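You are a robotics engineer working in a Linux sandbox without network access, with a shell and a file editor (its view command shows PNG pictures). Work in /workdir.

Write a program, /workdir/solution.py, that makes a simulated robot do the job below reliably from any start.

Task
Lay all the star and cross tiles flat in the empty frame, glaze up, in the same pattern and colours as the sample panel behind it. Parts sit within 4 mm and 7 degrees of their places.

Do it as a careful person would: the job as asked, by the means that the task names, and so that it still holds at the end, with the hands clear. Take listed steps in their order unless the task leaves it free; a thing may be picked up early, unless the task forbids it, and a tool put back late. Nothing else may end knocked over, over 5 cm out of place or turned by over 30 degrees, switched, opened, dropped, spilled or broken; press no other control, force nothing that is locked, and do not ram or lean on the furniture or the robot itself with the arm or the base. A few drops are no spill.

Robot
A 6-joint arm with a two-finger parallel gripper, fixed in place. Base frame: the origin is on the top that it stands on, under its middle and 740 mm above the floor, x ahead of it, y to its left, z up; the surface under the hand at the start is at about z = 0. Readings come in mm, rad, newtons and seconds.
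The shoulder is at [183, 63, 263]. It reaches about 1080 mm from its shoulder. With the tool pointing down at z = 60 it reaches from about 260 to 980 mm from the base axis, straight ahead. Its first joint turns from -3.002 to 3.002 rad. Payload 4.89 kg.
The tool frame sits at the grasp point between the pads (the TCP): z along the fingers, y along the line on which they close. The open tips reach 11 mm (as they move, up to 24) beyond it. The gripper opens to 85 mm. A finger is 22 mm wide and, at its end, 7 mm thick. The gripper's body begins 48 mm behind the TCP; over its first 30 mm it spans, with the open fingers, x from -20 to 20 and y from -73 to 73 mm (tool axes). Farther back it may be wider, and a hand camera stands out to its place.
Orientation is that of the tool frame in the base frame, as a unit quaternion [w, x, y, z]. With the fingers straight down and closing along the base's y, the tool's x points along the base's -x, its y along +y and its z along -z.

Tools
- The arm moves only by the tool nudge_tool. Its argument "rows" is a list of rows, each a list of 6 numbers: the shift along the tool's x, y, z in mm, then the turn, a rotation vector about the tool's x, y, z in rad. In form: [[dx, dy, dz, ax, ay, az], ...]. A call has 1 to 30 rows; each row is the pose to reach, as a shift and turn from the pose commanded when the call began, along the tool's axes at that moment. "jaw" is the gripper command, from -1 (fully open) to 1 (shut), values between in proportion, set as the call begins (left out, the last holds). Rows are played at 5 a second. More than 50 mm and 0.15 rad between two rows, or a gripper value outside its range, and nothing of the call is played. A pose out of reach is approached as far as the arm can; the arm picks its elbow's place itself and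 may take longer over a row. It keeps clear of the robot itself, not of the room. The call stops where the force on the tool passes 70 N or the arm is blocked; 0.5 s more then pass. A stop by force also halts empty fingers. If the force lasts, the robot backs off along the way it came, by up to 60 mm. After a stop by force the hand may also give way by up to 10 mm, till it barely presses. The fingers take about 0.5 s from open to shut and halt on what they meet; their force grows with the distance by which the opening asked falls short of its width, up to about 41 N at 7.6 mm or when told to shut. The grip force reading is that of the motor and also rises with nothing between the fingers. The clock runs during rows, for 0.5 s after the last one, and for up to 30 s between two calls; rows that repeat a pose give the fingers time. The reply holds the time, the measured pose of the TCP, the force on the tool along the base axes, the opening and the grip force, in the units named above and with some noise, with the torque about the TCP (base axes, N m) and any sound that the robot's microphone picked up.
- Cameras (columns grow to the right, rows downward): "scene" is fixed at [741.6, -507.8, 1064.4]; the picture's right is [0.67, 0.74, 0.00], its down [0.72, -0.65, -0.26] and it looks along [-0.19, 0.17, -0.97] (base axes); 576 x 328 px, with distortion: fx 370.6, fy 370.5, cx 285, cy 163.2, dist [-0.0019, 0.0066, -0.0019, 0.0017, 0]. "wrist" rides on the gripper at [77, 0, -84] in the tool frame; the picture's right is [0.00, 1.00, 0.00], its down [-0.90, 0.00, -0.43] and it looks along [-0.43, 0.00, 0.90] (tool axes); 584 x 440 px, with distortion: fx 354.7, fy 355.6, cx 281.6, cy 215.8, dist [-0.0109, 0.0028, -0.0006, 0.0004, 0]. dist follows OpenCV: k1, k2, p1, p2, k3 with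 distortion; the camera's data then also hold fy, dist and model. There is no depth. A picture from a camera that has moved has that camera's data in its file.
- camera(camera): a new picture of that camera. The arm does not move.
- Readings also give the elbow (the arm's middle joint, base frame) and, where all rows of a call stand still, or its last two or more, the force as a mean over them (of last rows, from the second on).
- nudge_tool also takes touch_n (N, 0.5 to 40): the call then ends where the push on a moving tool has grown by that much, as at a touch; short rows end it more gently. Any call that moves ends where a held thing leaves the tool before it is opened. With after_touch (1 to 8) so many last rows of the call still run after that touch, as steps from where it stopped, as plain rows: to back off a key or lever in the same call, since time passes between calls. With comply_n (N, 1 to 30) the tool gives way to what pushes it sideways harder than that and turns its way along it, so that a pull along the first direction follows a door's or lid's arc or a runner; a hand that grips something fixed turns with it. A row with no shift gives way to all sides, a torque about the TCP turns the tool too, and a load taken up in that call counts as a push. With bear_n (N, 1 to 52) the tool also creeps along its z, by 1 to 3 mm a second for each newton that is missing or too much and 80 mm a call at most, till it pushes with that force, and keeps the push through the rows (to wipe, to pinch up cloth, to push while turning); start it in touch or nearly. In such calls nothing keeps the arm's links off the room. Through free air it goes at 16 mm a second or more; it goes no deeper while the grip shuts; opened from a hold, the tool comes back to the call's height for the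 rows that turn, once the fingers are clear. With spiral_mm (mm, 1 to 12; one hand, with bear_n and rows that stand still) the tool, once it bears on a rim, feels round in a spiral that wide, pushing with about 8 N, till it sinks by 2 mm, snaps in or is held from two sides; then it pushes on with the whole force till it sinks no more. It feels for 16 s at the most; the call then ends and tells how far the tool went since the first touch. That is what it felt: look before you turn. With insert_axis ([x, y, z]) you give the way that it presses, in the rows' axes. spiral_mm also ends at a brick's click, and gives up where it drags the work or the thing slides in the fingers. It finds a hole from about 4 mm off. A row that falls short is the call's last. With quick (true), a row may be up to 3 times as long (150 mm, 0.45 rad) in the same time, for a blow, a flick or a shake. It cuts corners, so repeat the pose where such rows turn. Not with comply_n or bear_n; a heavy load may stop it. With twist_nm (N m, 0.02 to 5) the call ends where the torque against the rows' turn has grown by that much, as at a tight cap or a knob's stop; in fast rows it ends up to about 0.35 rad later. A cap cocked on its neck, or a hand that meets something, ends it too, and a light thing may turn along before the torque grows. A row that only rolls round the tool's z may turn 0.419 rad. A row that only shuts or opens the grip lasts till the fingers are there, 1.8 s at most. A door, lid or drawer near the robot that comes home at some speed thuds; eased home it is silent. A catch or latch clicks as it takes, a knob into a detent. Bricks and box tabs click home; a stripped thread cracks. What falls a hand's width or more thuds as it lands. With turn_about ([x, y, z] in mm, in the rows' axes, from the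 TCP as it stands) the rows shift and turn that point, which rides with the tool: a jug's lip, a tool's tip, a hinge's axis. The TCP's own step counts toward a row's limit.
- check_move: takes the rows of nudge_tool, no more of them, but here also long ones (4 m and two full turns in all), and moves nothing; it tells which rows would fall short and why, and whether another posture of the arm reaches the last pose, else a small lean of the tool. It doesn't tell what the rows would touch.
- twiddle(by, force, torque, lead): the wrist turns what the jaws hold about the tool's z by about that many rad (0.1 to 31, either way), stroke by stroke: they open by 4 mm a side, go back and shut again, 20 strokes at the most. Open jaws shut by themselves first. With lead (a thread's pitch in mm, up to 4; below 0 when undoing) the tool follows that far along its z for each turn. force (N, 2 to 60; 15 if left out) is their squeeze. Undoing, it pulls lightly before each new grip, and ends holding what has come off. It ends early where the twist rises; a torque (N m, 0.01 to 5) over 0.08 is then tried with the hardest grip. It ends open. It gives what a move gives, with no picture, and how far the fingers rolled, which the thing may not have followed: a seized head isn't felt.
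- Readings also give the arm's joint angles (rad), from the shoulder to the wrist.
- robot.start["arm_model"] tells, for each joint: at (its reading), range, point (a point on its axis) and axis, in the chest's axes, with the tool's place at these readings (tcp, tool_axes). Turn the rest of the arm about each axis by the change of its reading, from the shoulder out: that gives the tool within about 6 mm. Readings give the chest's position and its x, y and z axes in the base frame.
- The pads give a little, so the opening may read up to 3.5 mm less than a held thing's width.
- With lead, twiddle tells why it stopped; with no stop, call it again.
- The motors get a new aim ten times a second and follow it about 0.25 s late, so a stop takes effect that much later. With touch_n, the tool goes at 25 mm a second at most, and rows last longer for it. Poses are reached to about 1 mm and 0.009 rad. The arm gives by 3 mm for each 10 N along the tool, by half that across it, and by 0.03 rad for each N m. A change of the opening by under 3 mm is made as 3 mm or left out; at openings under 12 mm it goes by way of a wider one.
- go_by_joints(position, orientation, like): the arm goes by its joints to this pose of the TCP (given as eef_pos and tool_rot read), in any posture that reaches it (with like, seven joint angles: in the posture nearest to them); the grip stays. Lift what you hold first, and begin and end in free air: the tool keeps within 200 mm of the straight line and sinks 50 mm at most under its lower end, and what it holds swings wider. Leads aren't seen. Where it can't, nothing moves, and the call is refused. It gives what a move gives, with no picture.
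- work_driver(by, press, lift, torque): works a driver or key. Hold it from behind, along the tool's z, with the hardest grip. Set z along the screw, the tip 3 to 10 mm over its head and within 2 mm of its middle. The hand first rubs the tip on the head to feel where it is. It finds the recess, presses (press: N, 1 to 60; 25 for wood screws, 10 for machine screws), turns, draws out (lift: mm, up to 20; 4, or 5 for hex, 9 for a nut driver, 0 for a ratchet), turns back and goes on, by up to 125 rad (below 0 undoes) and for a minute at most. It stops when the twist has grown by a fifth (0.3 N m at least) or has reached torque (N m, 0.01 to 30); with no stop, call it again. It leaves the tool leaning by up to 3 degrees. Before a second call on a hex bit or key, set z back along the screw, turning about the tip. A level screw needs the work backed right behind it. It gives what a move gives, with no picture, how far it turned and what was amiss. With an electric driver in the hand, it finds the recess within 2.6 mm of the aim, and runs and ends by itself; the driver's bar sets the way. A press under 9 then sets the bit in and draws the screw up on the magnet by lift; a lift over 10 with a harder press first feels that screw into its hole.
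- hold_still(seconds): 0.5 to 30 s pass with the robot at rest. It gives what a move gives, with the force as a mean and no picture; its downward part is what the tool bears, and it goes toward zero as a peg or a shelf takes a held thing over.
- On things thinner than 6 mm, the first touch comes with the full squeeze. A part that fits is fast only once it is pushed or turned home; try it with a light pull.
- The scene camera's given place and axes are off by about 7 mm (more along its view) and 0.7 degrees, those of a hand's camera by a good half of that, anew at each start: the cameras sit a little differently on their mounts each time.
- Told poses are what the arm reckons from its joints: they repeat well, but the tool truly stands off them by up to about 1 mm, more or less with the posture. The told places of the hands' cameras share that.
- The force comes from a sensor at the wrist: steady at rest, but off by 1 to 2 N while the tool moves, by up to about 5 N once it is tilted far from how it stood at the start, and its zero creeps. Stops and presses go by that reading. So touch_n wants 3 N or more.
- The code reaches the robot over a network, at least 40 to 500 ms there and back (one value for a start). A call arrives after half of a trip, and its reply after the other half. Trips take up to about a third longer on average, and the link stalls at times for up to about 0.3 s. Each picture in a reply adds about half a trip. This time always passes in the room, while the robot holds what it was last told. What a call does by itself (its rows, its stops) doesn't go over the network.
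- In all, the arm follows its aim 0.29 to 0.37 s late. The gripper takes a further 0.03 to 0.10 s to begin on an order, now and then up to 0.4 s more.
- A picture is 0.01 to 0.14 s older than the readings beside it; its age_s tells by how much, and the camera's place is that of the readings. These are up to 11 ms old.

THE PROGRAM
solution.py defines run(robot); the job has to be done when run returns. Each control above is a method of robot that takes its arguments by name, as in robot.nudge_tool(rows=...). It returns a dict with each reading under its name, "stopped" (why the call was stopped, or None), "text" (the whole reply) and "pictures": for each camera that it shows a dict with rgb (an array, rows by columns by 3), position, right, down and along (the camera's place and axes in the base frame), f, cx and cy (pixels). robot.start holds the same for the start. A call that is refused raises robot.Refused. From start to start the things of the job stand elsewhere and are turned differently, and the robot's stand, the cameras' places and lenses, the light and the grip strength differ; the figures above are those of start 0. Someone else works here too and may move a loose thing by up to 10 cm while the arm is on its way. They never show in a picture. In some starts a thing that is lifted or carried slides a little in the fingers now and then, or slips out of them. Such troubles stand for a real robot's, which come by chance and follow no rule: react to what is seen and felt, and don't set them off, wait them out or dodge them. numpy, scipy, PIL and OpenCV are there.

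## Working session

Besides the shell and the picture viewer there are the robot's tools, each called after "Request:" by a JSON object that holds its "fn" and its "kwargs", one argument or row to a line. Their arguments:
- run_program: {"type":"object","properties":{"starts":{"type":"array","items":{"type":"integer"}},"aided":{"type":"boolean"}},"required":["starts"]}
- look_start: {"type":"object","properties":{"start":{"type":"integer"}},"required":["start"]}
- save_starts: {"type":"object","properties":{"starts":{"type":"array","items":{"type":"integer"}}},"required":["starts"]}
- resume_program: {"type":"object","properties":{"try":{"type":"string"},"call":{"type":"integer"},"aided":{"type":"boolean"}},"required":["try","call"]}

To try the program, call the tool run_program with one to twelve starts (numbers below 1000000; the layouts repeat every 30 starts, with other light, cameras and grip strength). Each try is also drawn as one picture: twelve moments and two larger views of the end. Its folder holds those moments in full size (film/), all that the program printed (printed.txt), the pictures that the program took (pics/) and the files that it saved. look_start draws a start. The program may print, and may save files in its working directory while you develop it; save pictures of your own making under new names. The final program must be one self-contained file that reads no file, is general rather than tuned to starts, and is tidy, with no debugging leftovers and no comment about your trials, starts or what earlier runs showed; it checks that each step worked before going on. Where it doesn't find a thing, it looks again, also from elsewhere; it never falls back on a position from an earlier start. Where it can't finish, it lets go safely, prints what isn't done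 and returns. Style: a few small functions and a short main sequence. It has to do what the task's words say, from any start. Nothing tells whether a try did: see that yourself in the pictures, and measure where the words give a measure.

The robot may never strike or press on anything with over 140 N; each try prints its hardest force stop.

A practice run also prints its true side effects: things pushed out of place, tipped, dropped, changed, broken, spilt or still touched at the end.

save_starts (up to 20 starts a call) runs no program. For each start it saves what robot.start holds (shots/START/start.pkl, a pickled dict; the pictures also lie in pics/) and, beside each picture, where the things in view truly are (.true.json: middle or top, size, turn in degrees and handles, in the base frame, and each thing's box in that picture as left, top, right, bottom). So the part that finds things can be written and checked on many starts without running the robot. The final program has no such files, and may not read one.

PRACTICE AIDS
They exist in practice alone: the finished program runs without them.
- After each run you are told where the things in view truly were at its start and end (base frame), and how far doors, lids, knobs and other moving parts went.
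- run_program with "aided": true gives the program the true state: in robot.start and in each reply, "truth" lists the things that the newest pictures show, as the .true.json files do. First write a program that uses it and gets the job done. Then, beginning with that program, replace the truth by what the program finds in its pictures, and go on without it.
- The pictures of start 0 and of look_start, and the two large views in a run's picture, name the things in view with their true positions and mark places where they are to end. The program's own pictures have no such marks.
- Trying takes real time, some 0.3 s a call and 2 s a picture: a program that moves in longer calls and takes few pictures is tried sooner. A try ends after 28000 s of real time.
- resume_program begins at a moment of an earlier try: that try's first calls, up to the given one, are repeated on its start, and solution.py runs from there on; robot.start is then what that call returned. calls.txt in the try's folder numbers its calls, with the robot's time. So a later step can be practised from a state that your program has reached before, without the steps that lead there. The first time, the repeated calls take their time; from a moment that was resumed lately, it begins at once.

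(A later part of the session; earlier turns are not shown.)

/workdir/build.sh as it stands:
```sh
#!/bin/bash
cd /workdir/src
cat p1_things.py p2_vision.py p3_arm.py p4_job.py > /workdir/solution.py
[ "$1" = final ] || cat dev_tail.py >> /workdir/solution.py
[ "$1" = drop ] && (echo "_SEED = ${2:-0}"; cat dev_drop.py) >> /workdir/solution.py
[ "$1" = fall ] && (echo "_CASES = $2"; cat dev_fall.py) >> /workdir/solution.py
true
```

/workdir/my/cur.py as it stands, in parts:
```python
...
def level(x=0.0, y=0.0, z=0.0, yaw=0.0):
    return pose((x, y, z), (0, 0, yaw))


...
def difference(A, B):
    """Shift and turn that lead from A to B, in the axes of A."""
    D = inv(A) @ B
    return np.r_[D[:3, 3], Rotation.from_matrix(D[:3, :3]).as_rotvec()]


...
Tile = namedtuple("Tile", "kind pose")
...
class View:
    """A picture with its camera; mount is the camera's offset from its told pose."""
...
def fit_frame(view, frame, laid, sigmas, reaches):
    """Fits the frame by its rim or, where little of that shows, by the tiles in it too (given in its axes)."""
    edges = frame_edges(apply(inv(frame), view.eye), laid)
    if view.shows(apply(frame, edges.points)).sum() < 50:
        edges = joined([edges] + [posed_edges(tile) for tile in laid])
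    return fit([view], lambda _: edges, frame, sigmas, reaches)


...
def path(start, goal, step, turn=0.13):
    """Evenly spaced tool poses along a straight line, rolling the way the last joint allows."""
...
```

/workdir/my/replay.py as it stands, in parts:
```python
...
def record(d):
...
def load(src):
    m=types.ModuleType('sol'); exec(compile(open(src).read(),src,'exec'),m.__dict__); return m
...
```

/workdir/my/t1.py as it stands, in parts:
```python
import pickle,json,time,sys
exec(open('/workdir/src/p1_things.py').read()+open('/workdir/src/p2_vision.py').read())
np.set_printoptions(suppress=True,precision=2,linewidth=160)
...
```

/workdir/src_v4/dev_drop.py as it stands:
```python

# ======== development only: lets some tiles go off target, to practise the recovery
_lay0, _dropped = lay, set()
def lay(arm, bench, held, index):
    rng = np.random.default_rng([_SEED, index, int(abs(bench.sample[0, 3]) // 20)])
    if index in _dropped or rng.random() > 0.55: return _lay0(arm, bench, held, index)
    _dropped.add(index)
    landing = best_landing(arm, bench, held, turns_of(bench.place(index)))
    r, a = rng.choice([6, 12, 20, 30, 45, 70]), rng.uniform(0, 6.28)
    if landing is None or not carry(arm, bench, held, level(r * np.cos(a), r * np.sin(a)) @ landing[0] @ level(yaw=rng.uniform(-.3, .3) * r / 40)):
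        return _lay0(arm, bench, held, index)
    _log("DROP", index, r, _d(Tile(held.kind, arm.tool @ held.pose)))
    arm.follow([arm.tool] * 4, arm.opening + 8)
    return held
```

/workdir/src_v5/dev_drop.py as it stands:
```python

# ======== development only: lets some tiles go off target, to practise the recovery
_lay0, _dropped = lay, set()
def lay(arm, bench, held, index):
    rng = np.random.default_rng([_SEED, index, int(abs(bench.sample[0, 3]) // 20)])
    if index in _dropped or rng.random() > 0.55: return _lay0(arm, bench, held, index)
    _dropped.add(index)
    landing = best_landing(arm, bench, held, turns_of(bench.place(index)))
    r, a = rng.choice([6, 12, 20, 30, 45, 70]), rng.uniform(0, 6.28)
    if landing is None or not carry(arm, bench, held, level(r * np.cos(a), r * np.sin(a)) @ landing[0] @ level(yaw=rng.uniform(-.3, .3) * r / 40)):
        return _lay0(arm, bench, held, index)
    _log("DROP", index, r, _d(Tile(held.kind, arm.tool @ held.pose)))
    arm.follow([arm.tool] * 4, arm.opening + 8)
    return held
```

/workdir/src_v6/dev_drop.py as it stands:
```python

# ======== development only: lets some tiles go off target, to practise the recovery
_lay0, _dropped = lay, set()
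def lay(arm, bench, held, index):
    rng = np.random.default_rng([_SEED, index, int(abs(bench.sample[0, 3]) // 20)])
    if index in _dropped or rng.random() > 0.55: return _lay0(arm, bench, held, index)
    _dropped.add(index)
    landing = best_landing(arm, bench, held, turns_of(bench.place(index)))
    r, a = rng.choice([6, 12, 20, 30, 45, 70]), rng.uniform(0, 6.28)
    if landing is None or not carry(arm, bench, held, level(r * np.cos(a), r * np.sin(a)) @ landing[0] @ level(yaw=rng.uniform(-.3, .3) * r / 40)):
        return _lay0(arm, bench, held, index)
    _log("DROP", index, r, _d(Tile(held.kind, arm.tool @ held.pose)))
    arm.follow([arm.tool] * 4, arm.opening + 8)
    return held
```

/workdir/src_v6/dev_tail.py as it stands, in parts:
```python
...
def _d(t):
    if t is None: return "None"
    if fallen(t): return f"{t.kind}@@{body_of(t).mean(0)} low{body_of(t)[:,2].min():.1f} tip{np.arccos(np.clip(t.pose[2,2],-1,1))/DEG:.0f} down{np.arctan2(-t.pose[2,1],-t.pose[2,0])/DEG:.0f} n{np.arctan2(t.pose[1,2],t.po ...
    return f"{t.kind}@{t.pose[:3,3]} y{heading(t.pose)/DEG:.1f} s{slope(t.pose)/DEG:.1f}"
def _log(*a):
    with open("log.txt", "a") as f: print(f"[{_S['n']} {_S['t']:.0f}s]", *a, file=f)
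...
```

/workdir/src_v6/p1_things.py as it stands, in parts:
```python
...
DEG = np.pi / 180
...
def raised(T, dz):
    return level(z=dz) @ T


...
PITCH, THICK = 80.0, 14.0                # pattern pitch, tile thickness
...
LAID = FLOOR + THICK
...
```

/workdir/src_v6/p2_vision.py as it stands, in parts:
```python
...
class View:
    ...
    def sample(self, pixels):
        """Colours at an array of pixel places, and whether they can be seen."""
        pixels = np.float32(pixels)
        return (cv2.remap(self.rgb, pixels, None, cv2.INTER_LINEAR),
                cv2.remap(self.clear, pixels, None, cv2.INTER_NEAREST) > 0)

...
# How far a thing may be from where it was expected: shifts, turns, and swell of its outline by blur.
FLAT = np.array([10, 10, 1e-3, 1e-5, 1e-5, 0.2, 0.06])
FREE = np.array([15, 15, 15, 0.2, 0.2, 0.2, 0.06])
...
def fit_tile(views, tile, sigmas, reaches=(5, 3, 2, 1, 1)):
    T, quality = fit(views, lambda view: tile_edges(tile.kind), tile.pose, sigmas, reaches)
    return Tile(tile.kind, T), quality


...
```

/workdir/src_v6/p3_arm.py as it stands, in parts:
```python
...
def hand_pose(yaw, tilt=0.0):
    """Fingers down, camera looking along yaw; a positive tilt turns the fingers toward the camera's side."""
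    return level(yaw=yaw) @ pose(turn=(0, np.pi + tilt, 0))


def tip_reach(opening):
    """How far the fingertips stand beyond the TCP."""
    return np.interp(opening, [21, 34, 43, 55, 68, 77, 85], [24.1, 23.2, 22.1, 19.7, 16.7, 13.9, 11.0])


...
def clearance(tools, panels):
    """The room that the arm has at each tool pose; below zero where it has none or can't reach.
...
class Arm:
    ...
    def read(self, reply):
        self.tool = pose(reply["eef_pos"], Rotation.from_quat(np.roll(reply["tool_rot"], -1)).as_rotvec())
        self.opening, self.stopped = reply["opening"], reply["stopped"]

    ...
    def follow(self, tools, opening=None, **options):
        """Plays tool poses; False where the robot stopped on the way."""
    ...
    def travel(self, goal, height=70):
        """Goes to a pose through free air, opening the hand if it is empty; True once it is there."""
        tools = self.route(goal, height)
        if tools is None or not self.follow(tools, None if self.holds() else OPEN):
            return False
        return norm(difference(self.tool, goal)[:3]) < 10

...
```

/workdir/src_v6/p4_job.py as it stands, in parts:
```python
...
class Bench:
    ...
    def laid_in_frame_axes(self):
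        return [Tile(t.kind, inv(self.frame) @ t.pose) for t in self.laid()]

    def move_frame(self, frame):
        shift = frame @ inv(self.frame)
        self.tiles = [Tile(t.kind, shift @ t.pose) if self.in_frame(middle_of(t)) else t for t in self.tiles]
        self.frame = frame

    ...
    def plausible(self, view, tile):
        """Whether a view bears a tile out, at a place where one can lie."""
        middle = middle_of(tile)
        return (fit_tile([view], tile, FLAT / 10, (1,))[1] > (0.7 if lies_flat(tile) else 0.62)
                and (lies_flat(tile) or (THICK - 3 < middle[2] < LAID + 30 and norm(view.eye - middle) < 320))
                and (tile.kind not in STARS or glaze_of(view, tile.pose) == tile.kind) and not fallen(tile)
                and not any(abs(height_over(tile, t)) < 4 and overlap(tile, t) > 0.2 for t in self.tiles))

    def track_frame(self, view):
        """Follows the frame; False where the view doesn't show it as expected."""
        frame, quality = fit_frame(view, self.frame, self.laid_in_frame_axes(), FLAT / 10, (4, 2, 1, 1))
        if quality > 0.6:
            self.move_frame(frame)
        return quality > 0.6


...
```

```bash
cd /workdir; ./build.sh final; cp solution.py my/cur.py; cat > my/t41.py <<'E'
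import sys,numpy as np,pickle,glob
sys.path.insert(0,'my'); import replay
m=replay.load('my/cur.py')
for f in sorted(glob.glob('/tmp/tf_020*.pkl')):
    out=pickle.load(open(f,'rb')); res=[]
    vs=[]
    for o in out:
        v=m.View(o['pic'],o['mount']); v.clear=np.unpackbits(o['clear'])[:v.clear.size].reshape(v.clear.shape); vs.append(v)
    for sy in (0.02,0.002,0.001):
        fr=out[0]['f0']; Y=[];Q=[]
        for o,v in zip(out,vs):
            n,q=m.fit_frame(v,fr,[m.Tile(*t) for t in o['laid']],np.array([1,1,1e-4,1e-6,1e-6,sy,0.006]),(4,2,1,1))
            if q>0.5: fr=n
            Y.append(m.difference(o['f0'],n)); Q.append(q)
        y=np.array(Y); Q=np.array(Q)
        res.append('yaw %.2f xy %.2f q<.6 %d minq %.2f'%(abs(y[:,5]).max()*57.3,np.linalg.norm(y[:,:2],axis=1).max(),(Q<.6).sum(),Q.min()))
    # a frame that is really elsewhere
    rng=np.random.default_rng(0); bad=[]
    for o,v in zip(out,vs):
        a=rng.uniform(0,6.28); r=rng.uniform(8,100)
        bad.append(m.fit_frame(v,o['frame']@m.level(r*np.cos(a),r*np.sin(a),0,rng.uniform(-.1,.1)),[m.Tile(*t) for t in o['laid']],np.array([1,1,1e-4,1e-6,1e-6,.002,0.006]),(4,2,1,1))[1])
    print(f[-6:-4],' | '.join(res),'moved max q',np.sort(bad)[-2:].round(2))
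E
python my/t41.py
```

```text
32 yaw 0.27 xy 1.00 q<.6 0 minq 0.72 | yaw 0.26 xy 1.00 q<.6 0 minq 0.72 | yaw 0.24 xy 0.97 q<.6 0 minq 0.71 moved max q [0.14 0.14]
33 yaw 0.29 xy 0.70 q<.6 0 minq 0.76 | yaw 0.28 xy 0.70 q<.6 0 minq 0.75 | yaw 0.26 xy 0.70 q<.6 0 minq 0.75 moved max q [0.16 0.17]
39 yaw 0.41 xy 0.82 q<.6 0 minq 0.62 | yaw 0.19 xy 0.84 q<.6 0 minq 0.64 | yaw 0.10 xy 0.88 q<.6 0 minq 0.64 moved max q [0.12 0.14]
41 yaw 1.12 xy 1.49 q<.6 1 minq 0.59 | yaw 0.38 xy 1.49 q<.6 1 minq 0.60 | yaw 0.25 xy 1.49 q<.6 0 minq 0.60 moved max q [0.17 0.28]
43 yaw 0.56 xy 1.59 q<.6 3 minq 0.52 | yaw 0.28 xy 1.48 q<.6 3 minq 0.52 | yaw 0.16 xy 1.47 q<.6 3 minq 0.52 moved max q [0.2  0.26]
46 yaw 0.21 xy 1.32 q<.6 0 minq 0.65 | yaw 0.19 xy 1.31 q<.6 0 minq 0.65 | yaw 0.16 xy 1.31 q<.6 0 minq 0.65 moved max q [0.17 0.2 ]
47 yaw 0.28 xy 1.40 q<.6 2 minq 0.51 | yaw 0.18 xy 1.40 q<.6 2 minq 0.50 | yaw 0.18 xy 1.40 q<.6 1 minq 0.51 moved max q [0.16 0.18]
68 yaw 0.22 xy 0.81 q<.6 0 minq 0.77 | yaw 0.18 xy 0.83 q<.6 0 minq 0.77 | yaw 0.17 xy 0.83 q<.6 0 minq 0.77 moved max q [0.17 0.19]
```

```bash
cd /workdir; python - <<'E'
def edit(p,*pairs):
    s=open(p).read()
    for a,b in pairs:
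        assert s.count(a)==1,(p,a)
        s=s.replace(a,b)
    open(p,'w').write(s)
edit('src/p2_vision.py',("FLAT = np.array([10,","STEADY = np.array([1, 1, 1e-3, 1e-5, 1e-5, 0.001, 0.006])\nFLAT = np.array([10,"))
edit('src/p4_job.py',("fit_tile([view], tile, FLAT / 10, (1,))","fit_tile([view], tile, STEADY, (1,))"),
("""self.laid_in_frame_axes(), FLAT / 10, (4, 2, 1, 1))
        if quality > 0.6:
            self.move_frame(frame)
        return quality > 0.6""","""self.laid_in_frame_axes(), STEADY, (4, 2, 1, 1))
        if quality > 0.48:
            self.move_frame(frame)
        return quality > 0.48"""))
E
cat > src/dev_drop.py <<'E'

# ======== development only: lets some tiles go off target, to practise the recovery
_lay0, _dropped = lay, set()
def lay(arm, bench, held, index):
    rng = np.random.default_rng([_SEED, index, int(abs(bench.sample[0, 3]) // 20)])
    if index in _dropped or rng.random() > 0.22: return _lay0(arm, bench, held, index)
    _dropped.add(index)
    x, y = rng.uniform(-1, 1, 2) * [140, 100]
    tilt = rng.uniform(20, 50) * DEG * (held.kind in ("edge", "corner")) * -1
    spot = raised(bench.frame @ level(x, y), LAID + THICK + 10 + 20 * (tilt != 0))
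    tools = [spot @ hand_pose(yaw, tilt) @ level(z=-tip_reach(arm.opening) + 6) for yaw in rng.uniform(0, 6.28, 8)]
    tool = max(tools, key=lambda T: min(clearance([T], arm.panels)[0], 40))
    if not arm.travel(tool, 110): return _lay0(arm, bench, held, index)
    _log("DROP", index, _d(Tile(held.kind, arm.tool @ held.pose)))
    arm.follow([arm.tool] * 4, arm.opening + 8)
    return held
E
./build.sh drop 1
```

```text
(no output)
```

Request:
{"fn": "run_program", "kwargs": {
  "starts": [30,31,34,35,36,40,42,44]
}}

```text
start 30: the program ran to its end; ended at 800 s after 455 calls; force stops 0; side effects: none; picture: runs/021_start30/film.png
truly, at the start (base frame, mm): tile frame middle [542.0, -233.0, 13.0], turned 0.0 degrees; corner tile middle [417.0, -47.0, 7.0], turned -16.0 degrees; corner tile middle [498.0, -92.0, 7.0], turned 12.0 degrees; corner tile middle [571.0, -81.0, 7.0], turned 14.0 degrees; corner tile middle [634.0, -82.0, 7.0], turned -7.0 degrees; edge tile middle [754.0, -231.0, 7.0], turned -10.0 degrees; edge tile middle [743.0, -134.0, 7.0], turned -5.0 degrees; edge tile middle [732.0, -27.0, 7.0], turned 9.0 degrees; edge tile middle [851.0, -218.0, 7.0], turned 17.0 degrees; edge tile middle [900.0, -132.0, 7.0], turned 11.0 degrees; edge tile middle [849.0, -48.0, 7.0], turned -74.0 degrees; white star tile middle [187.0, -188.0, 7.0], turned -3.0 degrees; yellow star tile middle [328.0, -373.0, 7.0], turned -11.0 degrees; blue star tile middle [314.0, -84.0, 7.0], turned 9.0 degrees; blue star tile middle [187.0, -334.0, 7.0], turned -7.0 degrees; yellow star tile middle [201.0, -49.0, 7.0], turned -9.0 degrees
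truly, at the end (base frame, mm): tile frame middle [542.0, -233.0, 13.0], turned 0.0 degrees; corner tile middle [641.0, -173.0, 23.0], turned 180.0 degrees; corner tile middle [643.0, -293.0, 23.0], turned 90.0 degrees; corner tile middle [441.0, -293.0, 23.0], turned 1.0 degrees; corner tile middle [441.0, -175.0, 23.0], turned -90.0 degrees; edge tile middle [442.0, -234.0, 23.0], turned -90.0 degrees; edge tile middle [502.0, -294.0, 23.0], turned 1.0 degrees; edge tile middle [582.0, -293.0, 23.0], turned 0.0 degrees; edge tile middle [501.0, -173.0, 23.0], turned -180.0 degrees; edge tile middle [642.0, -233.0, 23.0], turned 90.0 degrees; edge tile middle [581.0, -172.0, 23.0], turned 180.0 degrees; white star tile middle [463.0, -273.0, 23.0], turned 0.0 degrees; yellow star tile middle [541.0, -193.0, 23.0], turned 135.0 degrees; blue star tile middle [462.0, -195.0, 23.0], turned -90.0 degrees; blue star tile middle [621.0, -274.0, 23.0], turned 45.0 degrees; yellow star tile middle [542.0, -272.0, 23.0], turned 1.0 degrees
All tiles lie in the frame as in the sample.

start 31: the program ran to its end; ended at 705 s after 446 calls; force stops 0; side effects: none; picture: runs/021_start31/film.png
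truly, at the start (base frame, mm): tile frame middle [567.0, -182.0, 13.0], turned -44.0 degrees; corner tile middle [595.0, -9.0, 7.0], turned -56.0 degrees; corner tile middle [651.0, -52.0, 7.0], turned -40.0 degrees; corner tile middle [725.0, -72.0, 7.0], turned -23.0 degrees; corner tile middle [793.0, -134.0, 7.0], turned -58.0 degrees; edge tile middle [745.0, -302.0, 7.0], turned -42.0 degrees; edge tile middle [786.0, -253.0, 7.0], turned -34.0 degrees; edge tile middle [852.0, -212.0, 7.0], turned -42.0 degrees; edge tile middle [762.0, -440.0, 7.0], turned -32.0 degrees; edge tile middle [860.0, -417.0, 7.0], turned -46.0 degrees; edge tile middle [902.0, -349.0, 7.0], turned -141.0 degrees; white star tile middle [369.0, 67.0, 7.0], turned -42.0 degrees; yellow star tile middle [361.0, -231.0, 7.0], turned -75.0 degrees; blue star tile middle [548.0, 93.0, 7.0], turned -16.0 degrees; blue star tile middle [247.0, -77.0, 7.0], turned -68.0 degrees; yellow star tile middle [424.0, 191.0, 7.0], turned -17.0 degrees
truly, at the end (base frame, mm): tile frame middle [567.0, -182.0, 13.0], turned -44.0 degrees; corner tile middle [680.0, -209.0, 23.0], turned 135.0 degrees; corner tile middle [597.0, -296.0, 23.0], turned 45.0 degrees; corner tile middle [452.0, -156.0, 23.0], turned -46.0 degrees; corner tile middle [537.0, -69.0, 23.0], turned -134.0 degrees; edge tile middle [495.0, -113.0, 23.0], turned -134.0 degrees; edge tile middle [497.0, -199.0, 23.0], turned -45.0 degrees; edge tile middle [554.0, -253.0, 23.0], turned -45.0 degrees; edge tile middle [579.0, -111.0, 23.0], turned 136.0 degrees; edge tile middle [637.0, -251.0, 23.0], turned 46.0 degrees; edge tile middle [637.0, -168.0, 23.0], turned 135.0 degrees; white star tile middle [482.0,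 -155.0, 23.0], turned -89.0 degrees; yellow star tile middle [595.0, -154.0, 23.0], turned -44.0 degrees; blue star tile middle [596.0, -267.0, 23.0], turned -44.0 degrees; blue star tile middle [537.0, -98.0, 23.0], turned -89.0 degrees; yellow star tile middle [540.0, -211.0, 23.0], turned -89.0 degrees
All tiles lie in the frame as in the sample.

start 34: the program ran to its end; ended at 941 s after 479 calls; force stops 0; side effects: none; picture: runs/021_start34/film.png
truly, at the start (base frame, mm): tile frame middle [533.0, -269.0, 13.0], turned 2.0 degrees; corner tile middle [424.0, -64.0, 7.0], turned -15.0 degrees; corner tile middle [503.0, -87.0, 7.0], turned -135.0 degrees; corner tile middle [648.0, -129.0, 7.0], turned 7.0 degrees; corner tile middle [589.0, -40.0, 7.0], turned -35.0 degrees; edge tile middle [744.0, -220.0, 7.0], turned 8.0 degrees; edge tile middle [756.0, -128.0, 7.0], turned -11.0 degrees; edge tile middle [757.0, -22.0, 7.0], turned 14.0 degrees; edge tile middle [852.0, -226.0, 7.0], turned -8.0 degrees; edge tile middle [892.0, -116.0, 7.0], turned 19.0 degrees; edge tile middle [862.0, -37.0, 7.0], turned 13.0 degrees; white star tile middle [205.0, -186.0, 7.0], turned 2.0 degrees; yellow star tile middle [313.0, -351.0, 7.0], turned -24.0 degrees; blue star tile middle [322.0, -55.0, 7.0], turned 18.0 degrees; yellow star tile middle [205.0, -82.0, 7.0], turned 5.0 degrees; white star tile middle [319.0, -184.0, 7.0], turned 16.0 degrees
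truly, at the end (base frame, mm): tile frame middle [533.0, -269.0, 13.0], turned 2.0 degrees; corner tile middle [632.0, -206.0, 23.0], turned -178.0 degrees; corner tile middle [636.0, -327.0, 23.0], turned 92.0 degrees; corner tile middle [437.0, -333.0, 23.0], turned 2.0 degrees; corner tile middle [429.0, -213.0, 23.0], turned -88.0 degrees; edge tile middle [496.0, -331.0, 23.0], turned 2.0 degrees; edge tile middle [434.0, -273.0, 23.0], turned -88.0 degrees; edge tile middle [576.0, -328.0, 23.0], turned 1.0 degrees; edge tile middle [491.0, -211.0, 23.0], turned -178.0 degrees; edge tile middle [571.0, -208.0, 23.0], turned -178.0 degrees; edge tile middle [633.0, -265.0, 23.0], turned 93.0 degrees; white star tile middle [456.0, -313.0, 23.0], turned 2.0 degrees; yellow star tile middle [531.0, -229.0, 23.0], turned 93.0 degrees; blue star tile middle [452.0, -232.0, 23.0], turned -133.0 degrees; blue star tile middle [616.0, -308.0, 23.0], turned 47.0 degrees; yellow star tile middle [536.0, -310.0, 23.0], turned 137.0 degrees
All tiles lie in the frame as in the sample.

start 35: the program ran to its end; ended at 583 s after 359 calls; force stops 0; side effects: none; picture: runs/021_start35/film.png
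truly, at the start (base frame, mm): tile frame middle [184.0, 566.0, 13.0], turned 45.0 degrees; corner tile middle [-8.0, 606.0, 7.0], turned 54.0 degrees; corner tile middle [55.0, 655.0, 7.0], turned 71.0 degrees; corner tile middle [96.0, 703.0, 7.0], turned 63.0 degrees; corner tile middle [148.0, 757.0, 7.0], turned 140.0 degrees; edge tile middle [403.0, 718.0, 7.0], turned 85.0 degrees; edge tile middle [272.0, 798.0, 7.0], turned 28.0 degrees; edge tile middle [208.0, 848.0, 7.0], turned 29.0 degrees; edge tile middle [456.0, 806.0, 7.0], turned 77.0 degrees; edge tile middle [398.0, 883.0, 7.0], turned 51.0 degrees; edge tile middle [326.0, 938.0, 7.0], turned 74.0 degrees; white star tile middle [-77.0, 367.0, 7.0], turned 42.0 degrees; yellow star tile middle [64.0, 362.0, 7.0], turned 45.0 degrees; blue star tile middle [-81.0, 525.0, 7.0], turned 56.0 degrees; blue star tile middle [-19.0, 244.0, 7.0], turned 27.0 degrees; yellow star tile middle [-202.0, 450.0, 7.0], turned 68.0 degrees
truly, at the end (base frame, mm): tile frame middle [184.0, 566.0, 13.0], turned 45.0 degrees; corner tile middle [212.0, 679.0, 23.0], turned -135.0 degrees; corner tile middle [298.0, 595.0, 23.0], turned 135.0 degrees; corner tile middle [156.0, 453.0, 23.0], turned 45.0 degrees; corner tile middle [71.0, 537.0, 23.0], turned -46.0 degrees; edge tile middle [113.0, 580.0, 23.0], turned -135.0 degrees; edge tile middle [114.0, 495.0, 23.0], turned -45.0 degrees; edge tile middle [199.0, 496.0, 23.0], turned 45.0 degrees; edge tile middle [170.0, 636.0, 23.0], turned -135.0 degrees; edge tile middle [255.0, 553.0, 23.0], turned 45.0 degrees; edge tile middle [256.0, 636.0, 23.0], turned 134.0 degrees; white star tile middle [157.0, 482.0, 23.0], turned 0.0 degrees; yellow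 star tile middle [157.0, 594.0, 23.0], turned 45.0 degrees; blue star tile middle [270.0, 594.0, 23.0], turned 45.0 degrees; blue star tile middle [101.0, 538.0, 23.0], turned 0.0 degrees; yellow star tile middle [213.0, 538.0, 23.0], turned 45.0 degrees
All tiles lie in the frame as in the sample.

start 36: the program ran to its end; ended at 663 s after 391 calls; force stops 0; side effects: none; picture: runs/021_start36/film.png
truly, at the start (base frame, mm): tile frame middle [215.0, 541.0, 13.0], turned 51.0 degrees; corner tile middle [-3.0, 616.0, 7.0], turned 41.0 degrees; corner tile middle [69.0, 611.0, 7.0], turned 40.0 degrees; corner tile middle [54.0, 694.0, 7.0], turned 69.0 degrees; corner tile middle [110.0, 775.0, 7.0], turned 39.0 degrees; edge tile middle [339.0, 708.0, 7.0], turned 24.0 degrees; edge tile middle [258.0, 794.0, 7.0], turned 37.0 degrees; edge tile middle [189.0, 838.0, 7.0], turned 31.0 degrees; edge tile middle [413.0, 782.0, 7.0], turned -124.0 degrees; edge tile middle [377.0, 860.0, 7.0], turned 68.0 degrees; edge tile middle [191.0, 955.0, 7.0], turned 28.0 degrees; white star tile middle [-84.0, 352.0, 7.0], turned 49.0 degrees; yellow star tile middle [82.0, 367.0, 7.0], turned -118.0 degrees; blue star tile middle [-104.0, 561.0, 7.0], turned 34.0 degrees; blue star tile middle [127.0, 259.0, 7.0], turned 55.0 degrees; white star tile middle [-4.0, 437.0, 7.0], turned 51.0 degrees
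truly, at the end (base frame, mm): tile frame middle [215.0, 541.0, 13.0], turned 51.0 degrees; corner tile middle [233.0, 657.0, 23.0], turned -130.0 degrees; corner tile middle [325.0, 580.0, 23.0], turned 140.0 degrees; corner tile middle [197.0, 425.0, 23.0], turned 51.0 degrees; corner tile middle [104.0, 502.0, 23.0], turned -39.0 degrees; edge tile middle [151.0, 464.0, 23.0], turned -40.0 degrees; edge tile middle [236.0, 472.0, 23.0], turned 51.0 degrees; edge tile middle [286.0, 534.0, 23.0], turned 51.0 degrees; edge tile middle [144.0, 548.0, 23.0], turned -129.0 degrees; edge tile middle [195.0, 610.0, 23.0], turned -129.0 degrees; edge tile middle [278.0, 619.0, 23.0], turned 142.0 degrees; white star tile middle [195.0, 454.0, 23.0], turned 6.0 degrees; yellow star tile middle [183.0, 566.0, 23.0], turned -129.0 degrees; blue star tile middle [133.0, 505.0, 23.0], turned 6.0 degrees; blue star tile middle [296.0, 578.0, 23.0], turned 51.0 degrees; yellow star tile middle [244.0, 516.0, 23.0], turned 6.0 degrees
All tiles lie in the frame as in the sample.

start 40: the program ran to its end; ended at 1384 s after 821 calls; force stops 0; side effects: none; picture: runs/021_start40/film.png
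truly, at the start (base frame, mm): tile frame middle [524.0, 210.0, 13.0], turned 0.0 degrees; corner tile middle [435.0, 396.0, 7.0], turned 3.0 degrees; corner tile middle [489.0, 384.0, 7.0], turned 0.0 degrees; corner tile middle [546.0, 395.0, 7.0], turned -163.0 degrees; corner tile middle [629.0, 379.0, 7.0], turned 126.0 degrees; edge tile middle [741.0, 246.0, 7.0], turned -10.0 degrees; edge tile middle [750.0, 313.0, 7.0], turned 10.0 degrees; edge tile middle [720.0, 389.0, 7.0], turned 171.0 degrees; edge tile middle [865.0, 258.0, 7.0], turned -30.0 degrees; edge tile middle [868.0, 338.0, 7.0], turned 5.0 degrees; edge tile middle [747.0, 500.0, 7.0], turned -18.0 degrees; white star tile middle [185.0, 256.0, 7.0], turned 8.0 degrees; yellow star tile middle [314.0, 152.0, 7.0], turned -14.0 degrees; blue star tile middle [329.0, 398.0, 7.0], turned 5.0 degrees; blue star tile middle [205.0, 73.0, 7.0], turned 13.0 degrees; yellow star tile middle [215.0, 402.0, 7.0], turned -8.0 degrees
truly, at the end (base frame, mm): tile frame middle [524.0, 210.0, 13.0], turned 0.0 degrees; corner tile middle [424.0, 149.0, 23.0], turned 0.0 degrees; corner tile middle [625.0, 151.0, 23.0], turned 91.0 degrees; corner tile middle [624.0, 271.0, 23.0], turned 180.0 degrees; corner tile middle [423.0, 270.0, 23.0], turned -88.0 degrees; edge tile middle [424.0, 210.0, 23.0], turned -90.0 degrees; edge tile middle [485.0, 149.0, 23.0], turned -1.0 degrees; edge tile middle [565.0, 151.0, 23.0], turned 0.0 degrees; edge tile middle [483.0, 271.0, 23.0], turned 180.0 degrees; edge tile middle [511.0, 181.0, 23.0], turned 43.0 degrees; edge tile middle [624.0, 211.0, 23.0], turned 89.0 degrees; white star tile middle [446.0, 170.0, 23.0], turned -45.0 degrees; yellow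 star tile middle [523.0, 250.0, 23.0], turned 0.0 degrees; blue star tile middle [445.0, 249.0, 23.0], turned 45.0 degrees; blue star tile middle [604.0, 170.0, 23.0], turned 0.0 degrees; yellow star tile middle [526.0, 41.0, 7.0], turned -60.0 degrees
Not done: tiles not in place: edge, yellow

start 42: the program ran to its end; ended at 636 s after 360 calls; force stops 0; side effects: none; picture: runs/021_start42/film.png
truly, at the start (base frame, mm): tile frame middle [356.0, 524.0, 13.0], turned 95.0 degrees; corner tile middle [146.0, 428.0, 7.0], turned -57.0 degrees; corner tile middle [167.0, 489.0, 7.0], turned 96.0 degrees; corner tile middle [174.0, 567.0, 7.0], turned -146.0 degrees; corner tile middle [209.0, 671.0, 7.0], turned 77.0 degrees; edge tile middle [291.0, 747.0, 7.0], turned -57.0 degrees; edge tile middle [207.0, 764.0, 7.0], turned 87.0 degrees; edge tile middle [145.0, 713.0, 7.0], turned 99.0 degrees; edge tile middle [362.0, 858.0, 7.0], turned 84.0 degrees; edge tile middle [243.0, 888.0, 7.0], turned 113.0 degrees; edge tile middle [10.0, 754.0, 7.0], turned 79.0 degrees; white star tile middle [294.0, 188.0, 7.0], turned 99.0 degrees; yellow star tile middle [435.0, 308.0, 7.0], turned 99.0 degrees; blue star tile middle [164.0, 320.0, 7.0], turned 113.0 degrees; blue star tile middle [415.0, 165.0, 7.0], turned 63.0 degrees; yellow star tile middle [145.0, 169.0, 7.0], turned 118.0 degrees
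truly, at the end (base frame, mm): tile frame middle [356.0, 524.0, 13.0], turned 95.0 degrees; corner tile middle [287.0, 619.0, 23.0], turned -85.0 degrees; corner tile middle [407.0, 630.0, 23.0], turned -174.0 degrees; corner tile middle [306.0, 418.0, 23.0], turned 5.0 degrees; corner tile middle [425.0, 429.0, 23.0], turned 95.0 degrees; edge tile middle [365.0, 426.0, 23.0], turned 5.0 degrees; edge tile middle [301.0, 479.0, 23.0], turned -85.0 degrees; edge tile middle [419.0, 490.0, 23.0], turned 95.0 degrees; edge tile middle [412.0, 570.0, 23.0], turned 95.0 degrees; edge tile middle [293.0, 558.0, 23.0], turned -85.0 degrees; edge tile middle [347.0, 623.0, 23.0], turned -175.0 degrees; white star tile middle [403.0, 448.0, 23.0], turned 140.0 degrees; yellow star tile middle [317.0, 521.0, 23.0], turned 140.0 degrees; blue star tile middle [390.0, 607.0, 23.0], turned 95.0 degrees; blue star tile middle [324.0, 442.0, 23.0], turned 95.0 degrees; yellow star tile middle [396.0, 528.0, 23.0], turned 140.0 degrees
All tiles lie in the frame as in the sample.

start 44: the program ran to its end; ended at 1229 s after 760 calls; force stops 0; side effects: none; picture: runs/021_start44/film.png
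truly, at the start (base frame, mm): tile frame middle [536.0, 219.0, 13.0], turned 1.0 degrees; corner tile middle [408.0, 383.0, 7.0], turned -64.0 degrees; corner tile middle [493.0, 373.0, 7.0], turned 22.0 degrees; corner tile middle [570.0, 399.0, 7.0], turned 17.0 degrees; corner tile middle [658.0, 399.0, 7.0], turned 7.0 degrees; edge tile middle [734.0, 267.0, 7.0], turned -5.0 degrees; edge tile middle [730.0, 337.0, 7.0], turned 0.0 degrees; edge tile middle [758.0, 413.0, 7.0], turned 21.0 degrees; edge tile middle [891.0, 255.0, 7.0], turned -2.0 degrees; edge tile middle [860.0, 331.0, 7.0], turned 159.0 degrees; edge tile middle [868.0, 414.0, 7.0], turned -18.0 degrees; white star tile middle [206.0, 259.0, 7.0], turned -11.0 degrees; yellow star tile middle [317.0, 129.0, 7.0], turned -18.0 degrees; blue star tile middle [197.0, 149.0, 7.0], turned 4.0 degrees; yellow star tile middle [279.0, 481.0, 7.0], turned 22.0 degrees; white star tile middle [315.0, 260.0, 7.0], turned 11.0 degrees
truly, at the end (base frame, mm): tile frame middle [536.0, 219.0, 13.0], turned 1.0 degrees; corner tile middle [637.0, 281.0, 23.0], turned -180.0 degrees; corner tile middle [639.0, 160.0, 23.0], turned 91.0 degrees; corner tile middle [437.0, 157.0, 23.0], turned 1.0 degrees; corner tile middle [435.0, 278.0, 23.0], turned -89.0 degrees; edge tile middle [435.0, 218.0, 23.0], turned -89.0 degrees; edge tile middle [497.0, 157.0, 23.0], turned 1.0 degrees; edge tile middle [578.0, 158.0, 23.0], turned 1.0 degrees; edge tile middle [496.0, 279.0, 23.0], turned -179.0 degrees; edge tile middle [526.0, 186.0, 23.0], turned 38.0 degrees; edge tile middle [576.0, 280.0, 23.0], turned -179.0 degrees; white star tile middle [458.0, 179.0, 23.0], turned -44.0 degrees; yellow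 star tile middle [537.0, 259.0, 23.0], turned 46.0 degrees; blue star tile middle [456.0, 259.0, 23.0], turned 1.0 degrees; blue star tile middle [617.0, 180.0, 23.0], turned 1.0 degrees; yellow star tile middle [538.0, 49.0, 7.0], turned -59.0 degrees
Not done: tiles not in place: edge, yellow
```

```bash
cd /workdir; for d in runs/021_start40 runs/021_start44; do echo == $d; grep -E "DROP|SLID|ROOMIER|FALLEN|LOOK_FOR|pick.*FAILED|survey|LAY FAILED" $d/log.txt | cut -c1-135 | head -24; done; grep -c -E "SLID|FALLEN" runs/021_*/log.txt
```

```text
== runs/021_start40
[20 38s] survey 18 {}
[196 328s] pick edge@[486.7 131.3  30. ] y0.5 s0.0 FAILED
[243 421s] LOOK_FOR [623.9 218.6  14. ] {'edge': 1} -> {} ['edge@[639.3 212.5  30. ] y94.2 s0.0']
[243 421s] survey 18 {}
[282 482s] DROP 7 edge@[507.9 142.9  59.3] y16.3 s42.5
[285 487s] LOOK_FOR [505.4 149.8  87.2] {'edge': 1} -> {} ['edge@[523.9 166.4  30. ] y43.1 s0.0']
[291 494s]   ROOMIER [0. 0. 0.]
[299 514s]   SLID edge@[524.1 166.4  30. ] y43.0 s0.0
[299 514s] pick edge@[524.2 166.5  30. ] y43.2 s0.0 FAILED
[301 516s] LOOK_FOR [513.6 177.8  30. ] {'edge': 1} -> {} ['edge@[524.2 166.6  30. ] y43.1 s0.0']
[303 519s]   ROOMIER [0. 0. 0.]
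[311 537s]   SLID edge@[524.2 166.6  30. ] y43.1 s0.0
[311 537s] pick edge@[524.2 166.6  30. ] y43.1 s0.0 FAILED
[313 538s] LOOK_FOR [513.6 177.9  30. ] {'edge': 1} -> {} ['edge@[524.4 166.6  30. ] y43.3 s0.0']
[315 542s]   ROOMIER [0. 0. 0.]
[322 556s]   SLID edge@[524.3 166.5  30. ] y43.2 s0.0
[322 556s] pick edge@[524.4 166.6  30. ] y43.3 s0.0 FAILED
[324 558s] LOOK_FOR [513.8 177.8  30. ] {'edge': 1} -> {} ['edge@[524.4 166.6  30. ] y43.2 s0.0']
[331 573s] DROP 16 yellow@[393.9 126.   54.4] y-44.2 s0.3
[334 577s] LOOK_FOR [393.4 126.   61.5] {'yellow': 1} -> {} ['edge@[524.5 167.3  30. ] y43.2 s0.0', 'yellow@@[359.3 110.7  12. ] low5.0
[342 586s] FALLEN yellow@@[359.3 110.7  12. ] low5.0 tip180 down-0 n15 -> yellow@@[363.6 110.8   7. ] low-0.0 tip180 down-0 n13
[355 620s] FALLEN yellow@@[405.1  39.3  37.1] low1.4 tip90 down-23 n91 -> None
[357 622s] LOOK_FOR [405.   46.3  37.1] {'yellow': 1} -> {} ['yellow@@[395.9   1.2  12. ] low5.0 tip180 down-0 n30']
[361 627s] FALLEN yellow@@[395.9   1.2  12. ] low5.0 tip180 down-0 n30 -> yellow@@[395.5  -1.4   7. ] low0.0 tip180 down-0 n29
== runs/021_start44
[20 37s] survey 18 {}
[180 299s] DROP 7 edge@[518.9 151.2  59.1] y15.7 s42.6
[183 304s] LOOK_FOR [517.2 159.2  86.9] {'edge': 1} -> {} ['edge@[537.2 167.9  37.3] y37.8 s17.8']
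[189 310s]   ROOMIER [2.1 7.7 0. ]
[198 331s]   SLID edge@[536.8 167.3  30. ] y38.5 s0.0
[198 331s] pick edge@[537.2 168.2  38. ] y37.9 s18.4 FAILED
[200 333s] LOOK_FOR [527.3 179.7  34.7] {'edge': 1} -> {} ['edge@[538.6 169.8  30. ] y37.3 s0.0']
[202 336s]   ROOMIER [0. 0. 0.]
[210 353s]   SLID edge@[538.6 169.7  30. ] y37.2 s0.0
[210 353s] pick edge@[538.6 169.8  30. ] y37.3 s0.0 FAILED
[212 355s] LOOK_FOR [529.3 182.1  30. ] {'edge': 1} -> {} ['edge@[539.  169.9  30. ] y37.4 s0.0']
[214 358s]   ROOMIER [0. 0. 0.]
[221 372s]   SLID edge@[539.  169.8  30. ] y37.4 s0.0
[221 372s] pick edge@[539.  169.9  30. ] y37.4 s0.0 FAILED
[223 374s] LOOK_FOR [529.6 182.2  30. ] {'edge': 1} -> {} ['cross@[578.5 217.6  30. ] y90.1 s0.0', 'edge@[538.7 169.4  30. ] y37.3 s0.0
[246 409s] pick cross@[498.5 218.1  30. ] y0.2 s0.0 FAILED
[294 489s] DROP 16 yellow@[405.5 134.6  53.6] y1.0 s0.2
[297 493s] LOOK_FOR [405.7 134.5  61.6] {'yellow': 1} -> {} ['edge@[538.  170.6  30. ] y38.0 s0.0', 'yellow@@[383.6 121.8  12. ] low5.0
[305 501s] FALLEN yellow@@[383.6 121.8  12. ] low5.0 tip180 down-0 n15 -> yellow@@[382.4 118.9   7. ] low-0.0 tip180 down-0 n12
[319 535s] FALLEN yellow@@[417.8  47.8  38.4] low2.7 tip90 down-23 n91 -> None
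[321 538s] LOOK_FOR [417.7  54.8  38.4] {'yellow': 1} -> {} ['yellow@@[413.5  15.5  12. ] low5.0 tip180 down-0 n0']
[325 541s] FALLEN yellow@@[413.5  15.5  12. ] low5.0 tip180 down-0 n0 -> yellow@@[413.4  14.    7. ] low-0.0 tip180 down-0 n-3
[339 575s] FALLEN yellow@@[477.7  47.6  37.5] low1.8 tip90 down-113 n91 -> None
[341 578s] LOOK_FOR [477.6  54.6  37.6] {'yellow': 1} -> {} ['edge@[537.9 170.5  30. ] y38.3 s0.0', 'yellow@[478.3   5.   14. ] y21.9 s
runs/021_start30/log.txt:6
runs/021_start31/log.txt:1
runs/021_start34/log.txt:6
runs/021_start35/log.txt:0
runs/021_start36/log.txt:4
runs/021_start40/log.txt:12
runs/021_start42/log.txt:0
runs/021_start44/log.txt:12
```

```bash
cd /workdir; grep -E "FALLEN|SLID" runs/021_start3[0146]/log.txt | cut -c10-170; python - <<'E'
import sys,numpy as np,cv2
sys.path.insert(0,'/workdir/my'); import replay
ims=[]
for d,cs in [('runs/021_start40',[291,301]),('runs/021_start44',[189,202])]:
    _,calls=replay.record(d)
    for c in cs:
        p=calls[c-1][2]['pictures']['wrist']; im=np.uint8(255*(p['rgb'][:,:,::-1]/255.)**.75); ims.append(cv2.resize(im,(438,330),interpolation=cv2.INTER_AREA))
cv2.imwrite('my/o.png',np.hstack(ims))
E
```

```text
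start30/log.txt:[247 422s] FALLEN yellow@@[ 391.  -329.7   12. ] low5.0 tip180 down-0 n15 -> yellow@@[ 390.  -329.3    7. ] low0.0 tip180 down-0 n25
start30/log.txt:[261 457s] FALLEN yellow@@[ 423.1 -404.3   36.4] low0.7 tip90 down-22 n60 -> None
start30/log.txt:[267 462s] FALLEN yellow@@[ 399.3 -432.2   12. ] low5.0 tip180 down-0 n0 -> yellow@@[ 397.6 -434.4    7. ] low-0.0 tip180 down-0 n-0
start30/log.txt:[280 497s] FALLEN yellow@@[ 482.1 -434.7   36.7] low1.0 tip90 down-67 n60 -> None
start30/log.txt:[414 713s] FALLEN yellow@@[ 458.9 -353.5   12. ] low5.0 tip180 down-0 n15 -> yellow@@[ 456.9 -354.7   20.6] low-3.6 tip152 down-47 n72
start30/log.txt:[427 748s] FALLEN yellow@@[ 512.6 -403.8   36.4] low0.7 tip90 down-67 n61 -> yellow@@[ 511.8 -405.7   35.7] low0.0 tip90 down22 n-109
start31/log.txt:[257 431s]   SLID edge@[ 485.4 -179.8   40.1] y-16.8 s31.0
start34/log.txt:[276 531s] FALLEN yellow@@[ 401.6 -357.6   12. ] low5.0 tip180 down-94 n94 -> yellow@@[ 400.9 -359.5   35.2] low19.7 tip166 down-14 n16
start34/log.txt:[289 566s] FALLEN yellow@@[ 328.  -387.8   37.3] low1.6 tip90 down-23 n62 -> None
start34/log.txt:[425 824s] FALLEN yellow@@[ 456.  -393.8   12. ] low5.0 tip180 down-0 n15 -> yellow@@[ 452.6 -394.1   22.5] low4.0 tip161 down-20 n43
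start34/log.txt:[439 862s] FALLEN yellow@@[ 451.3 -473.3   38.9] low3.2 tip90 down-113 n152 -> None
start34/log.txt:[445 870s] FALLEN yellow@@[ 474.8 -486.9   12. ] low5.0 tip180 down-0 n0 -> yellow@@[ 473.6 -488.     7. ] low-0.0 tip180 down-0 n-4
start34/log.txt:[458 905s] FALLEN yellow@@[ 390.7 -475.5   37. ] low1.3 tip90 down-158 n-178 -> None
start36/log.txt:[114 183s] FALLEN corner@@[303.3 726.7  12. ] low5.0 tip180 down-0 n120 -> None
start36/log.txt:[120 197s] FALLEN corner@@[306.6 729.1  12. ] low5.0 tip180 down-0 n120 -> None
start36/log.txt:[126 210s] FALLEN corner@@[306.5 727.3  12. ] low5.0 tip180 down-0 n120 -> corner@@[305.8 728.1   7. ] low-0.0 tip180 down-0 n122
start36/log.txt:[139 245s] FALLEN corner@@[364.1 689.8  14.8] low0.9 tip90 down-90 n171 -> corner@@[363.5 689.8  13.8] low0.0 tip90 down-90 n171
```

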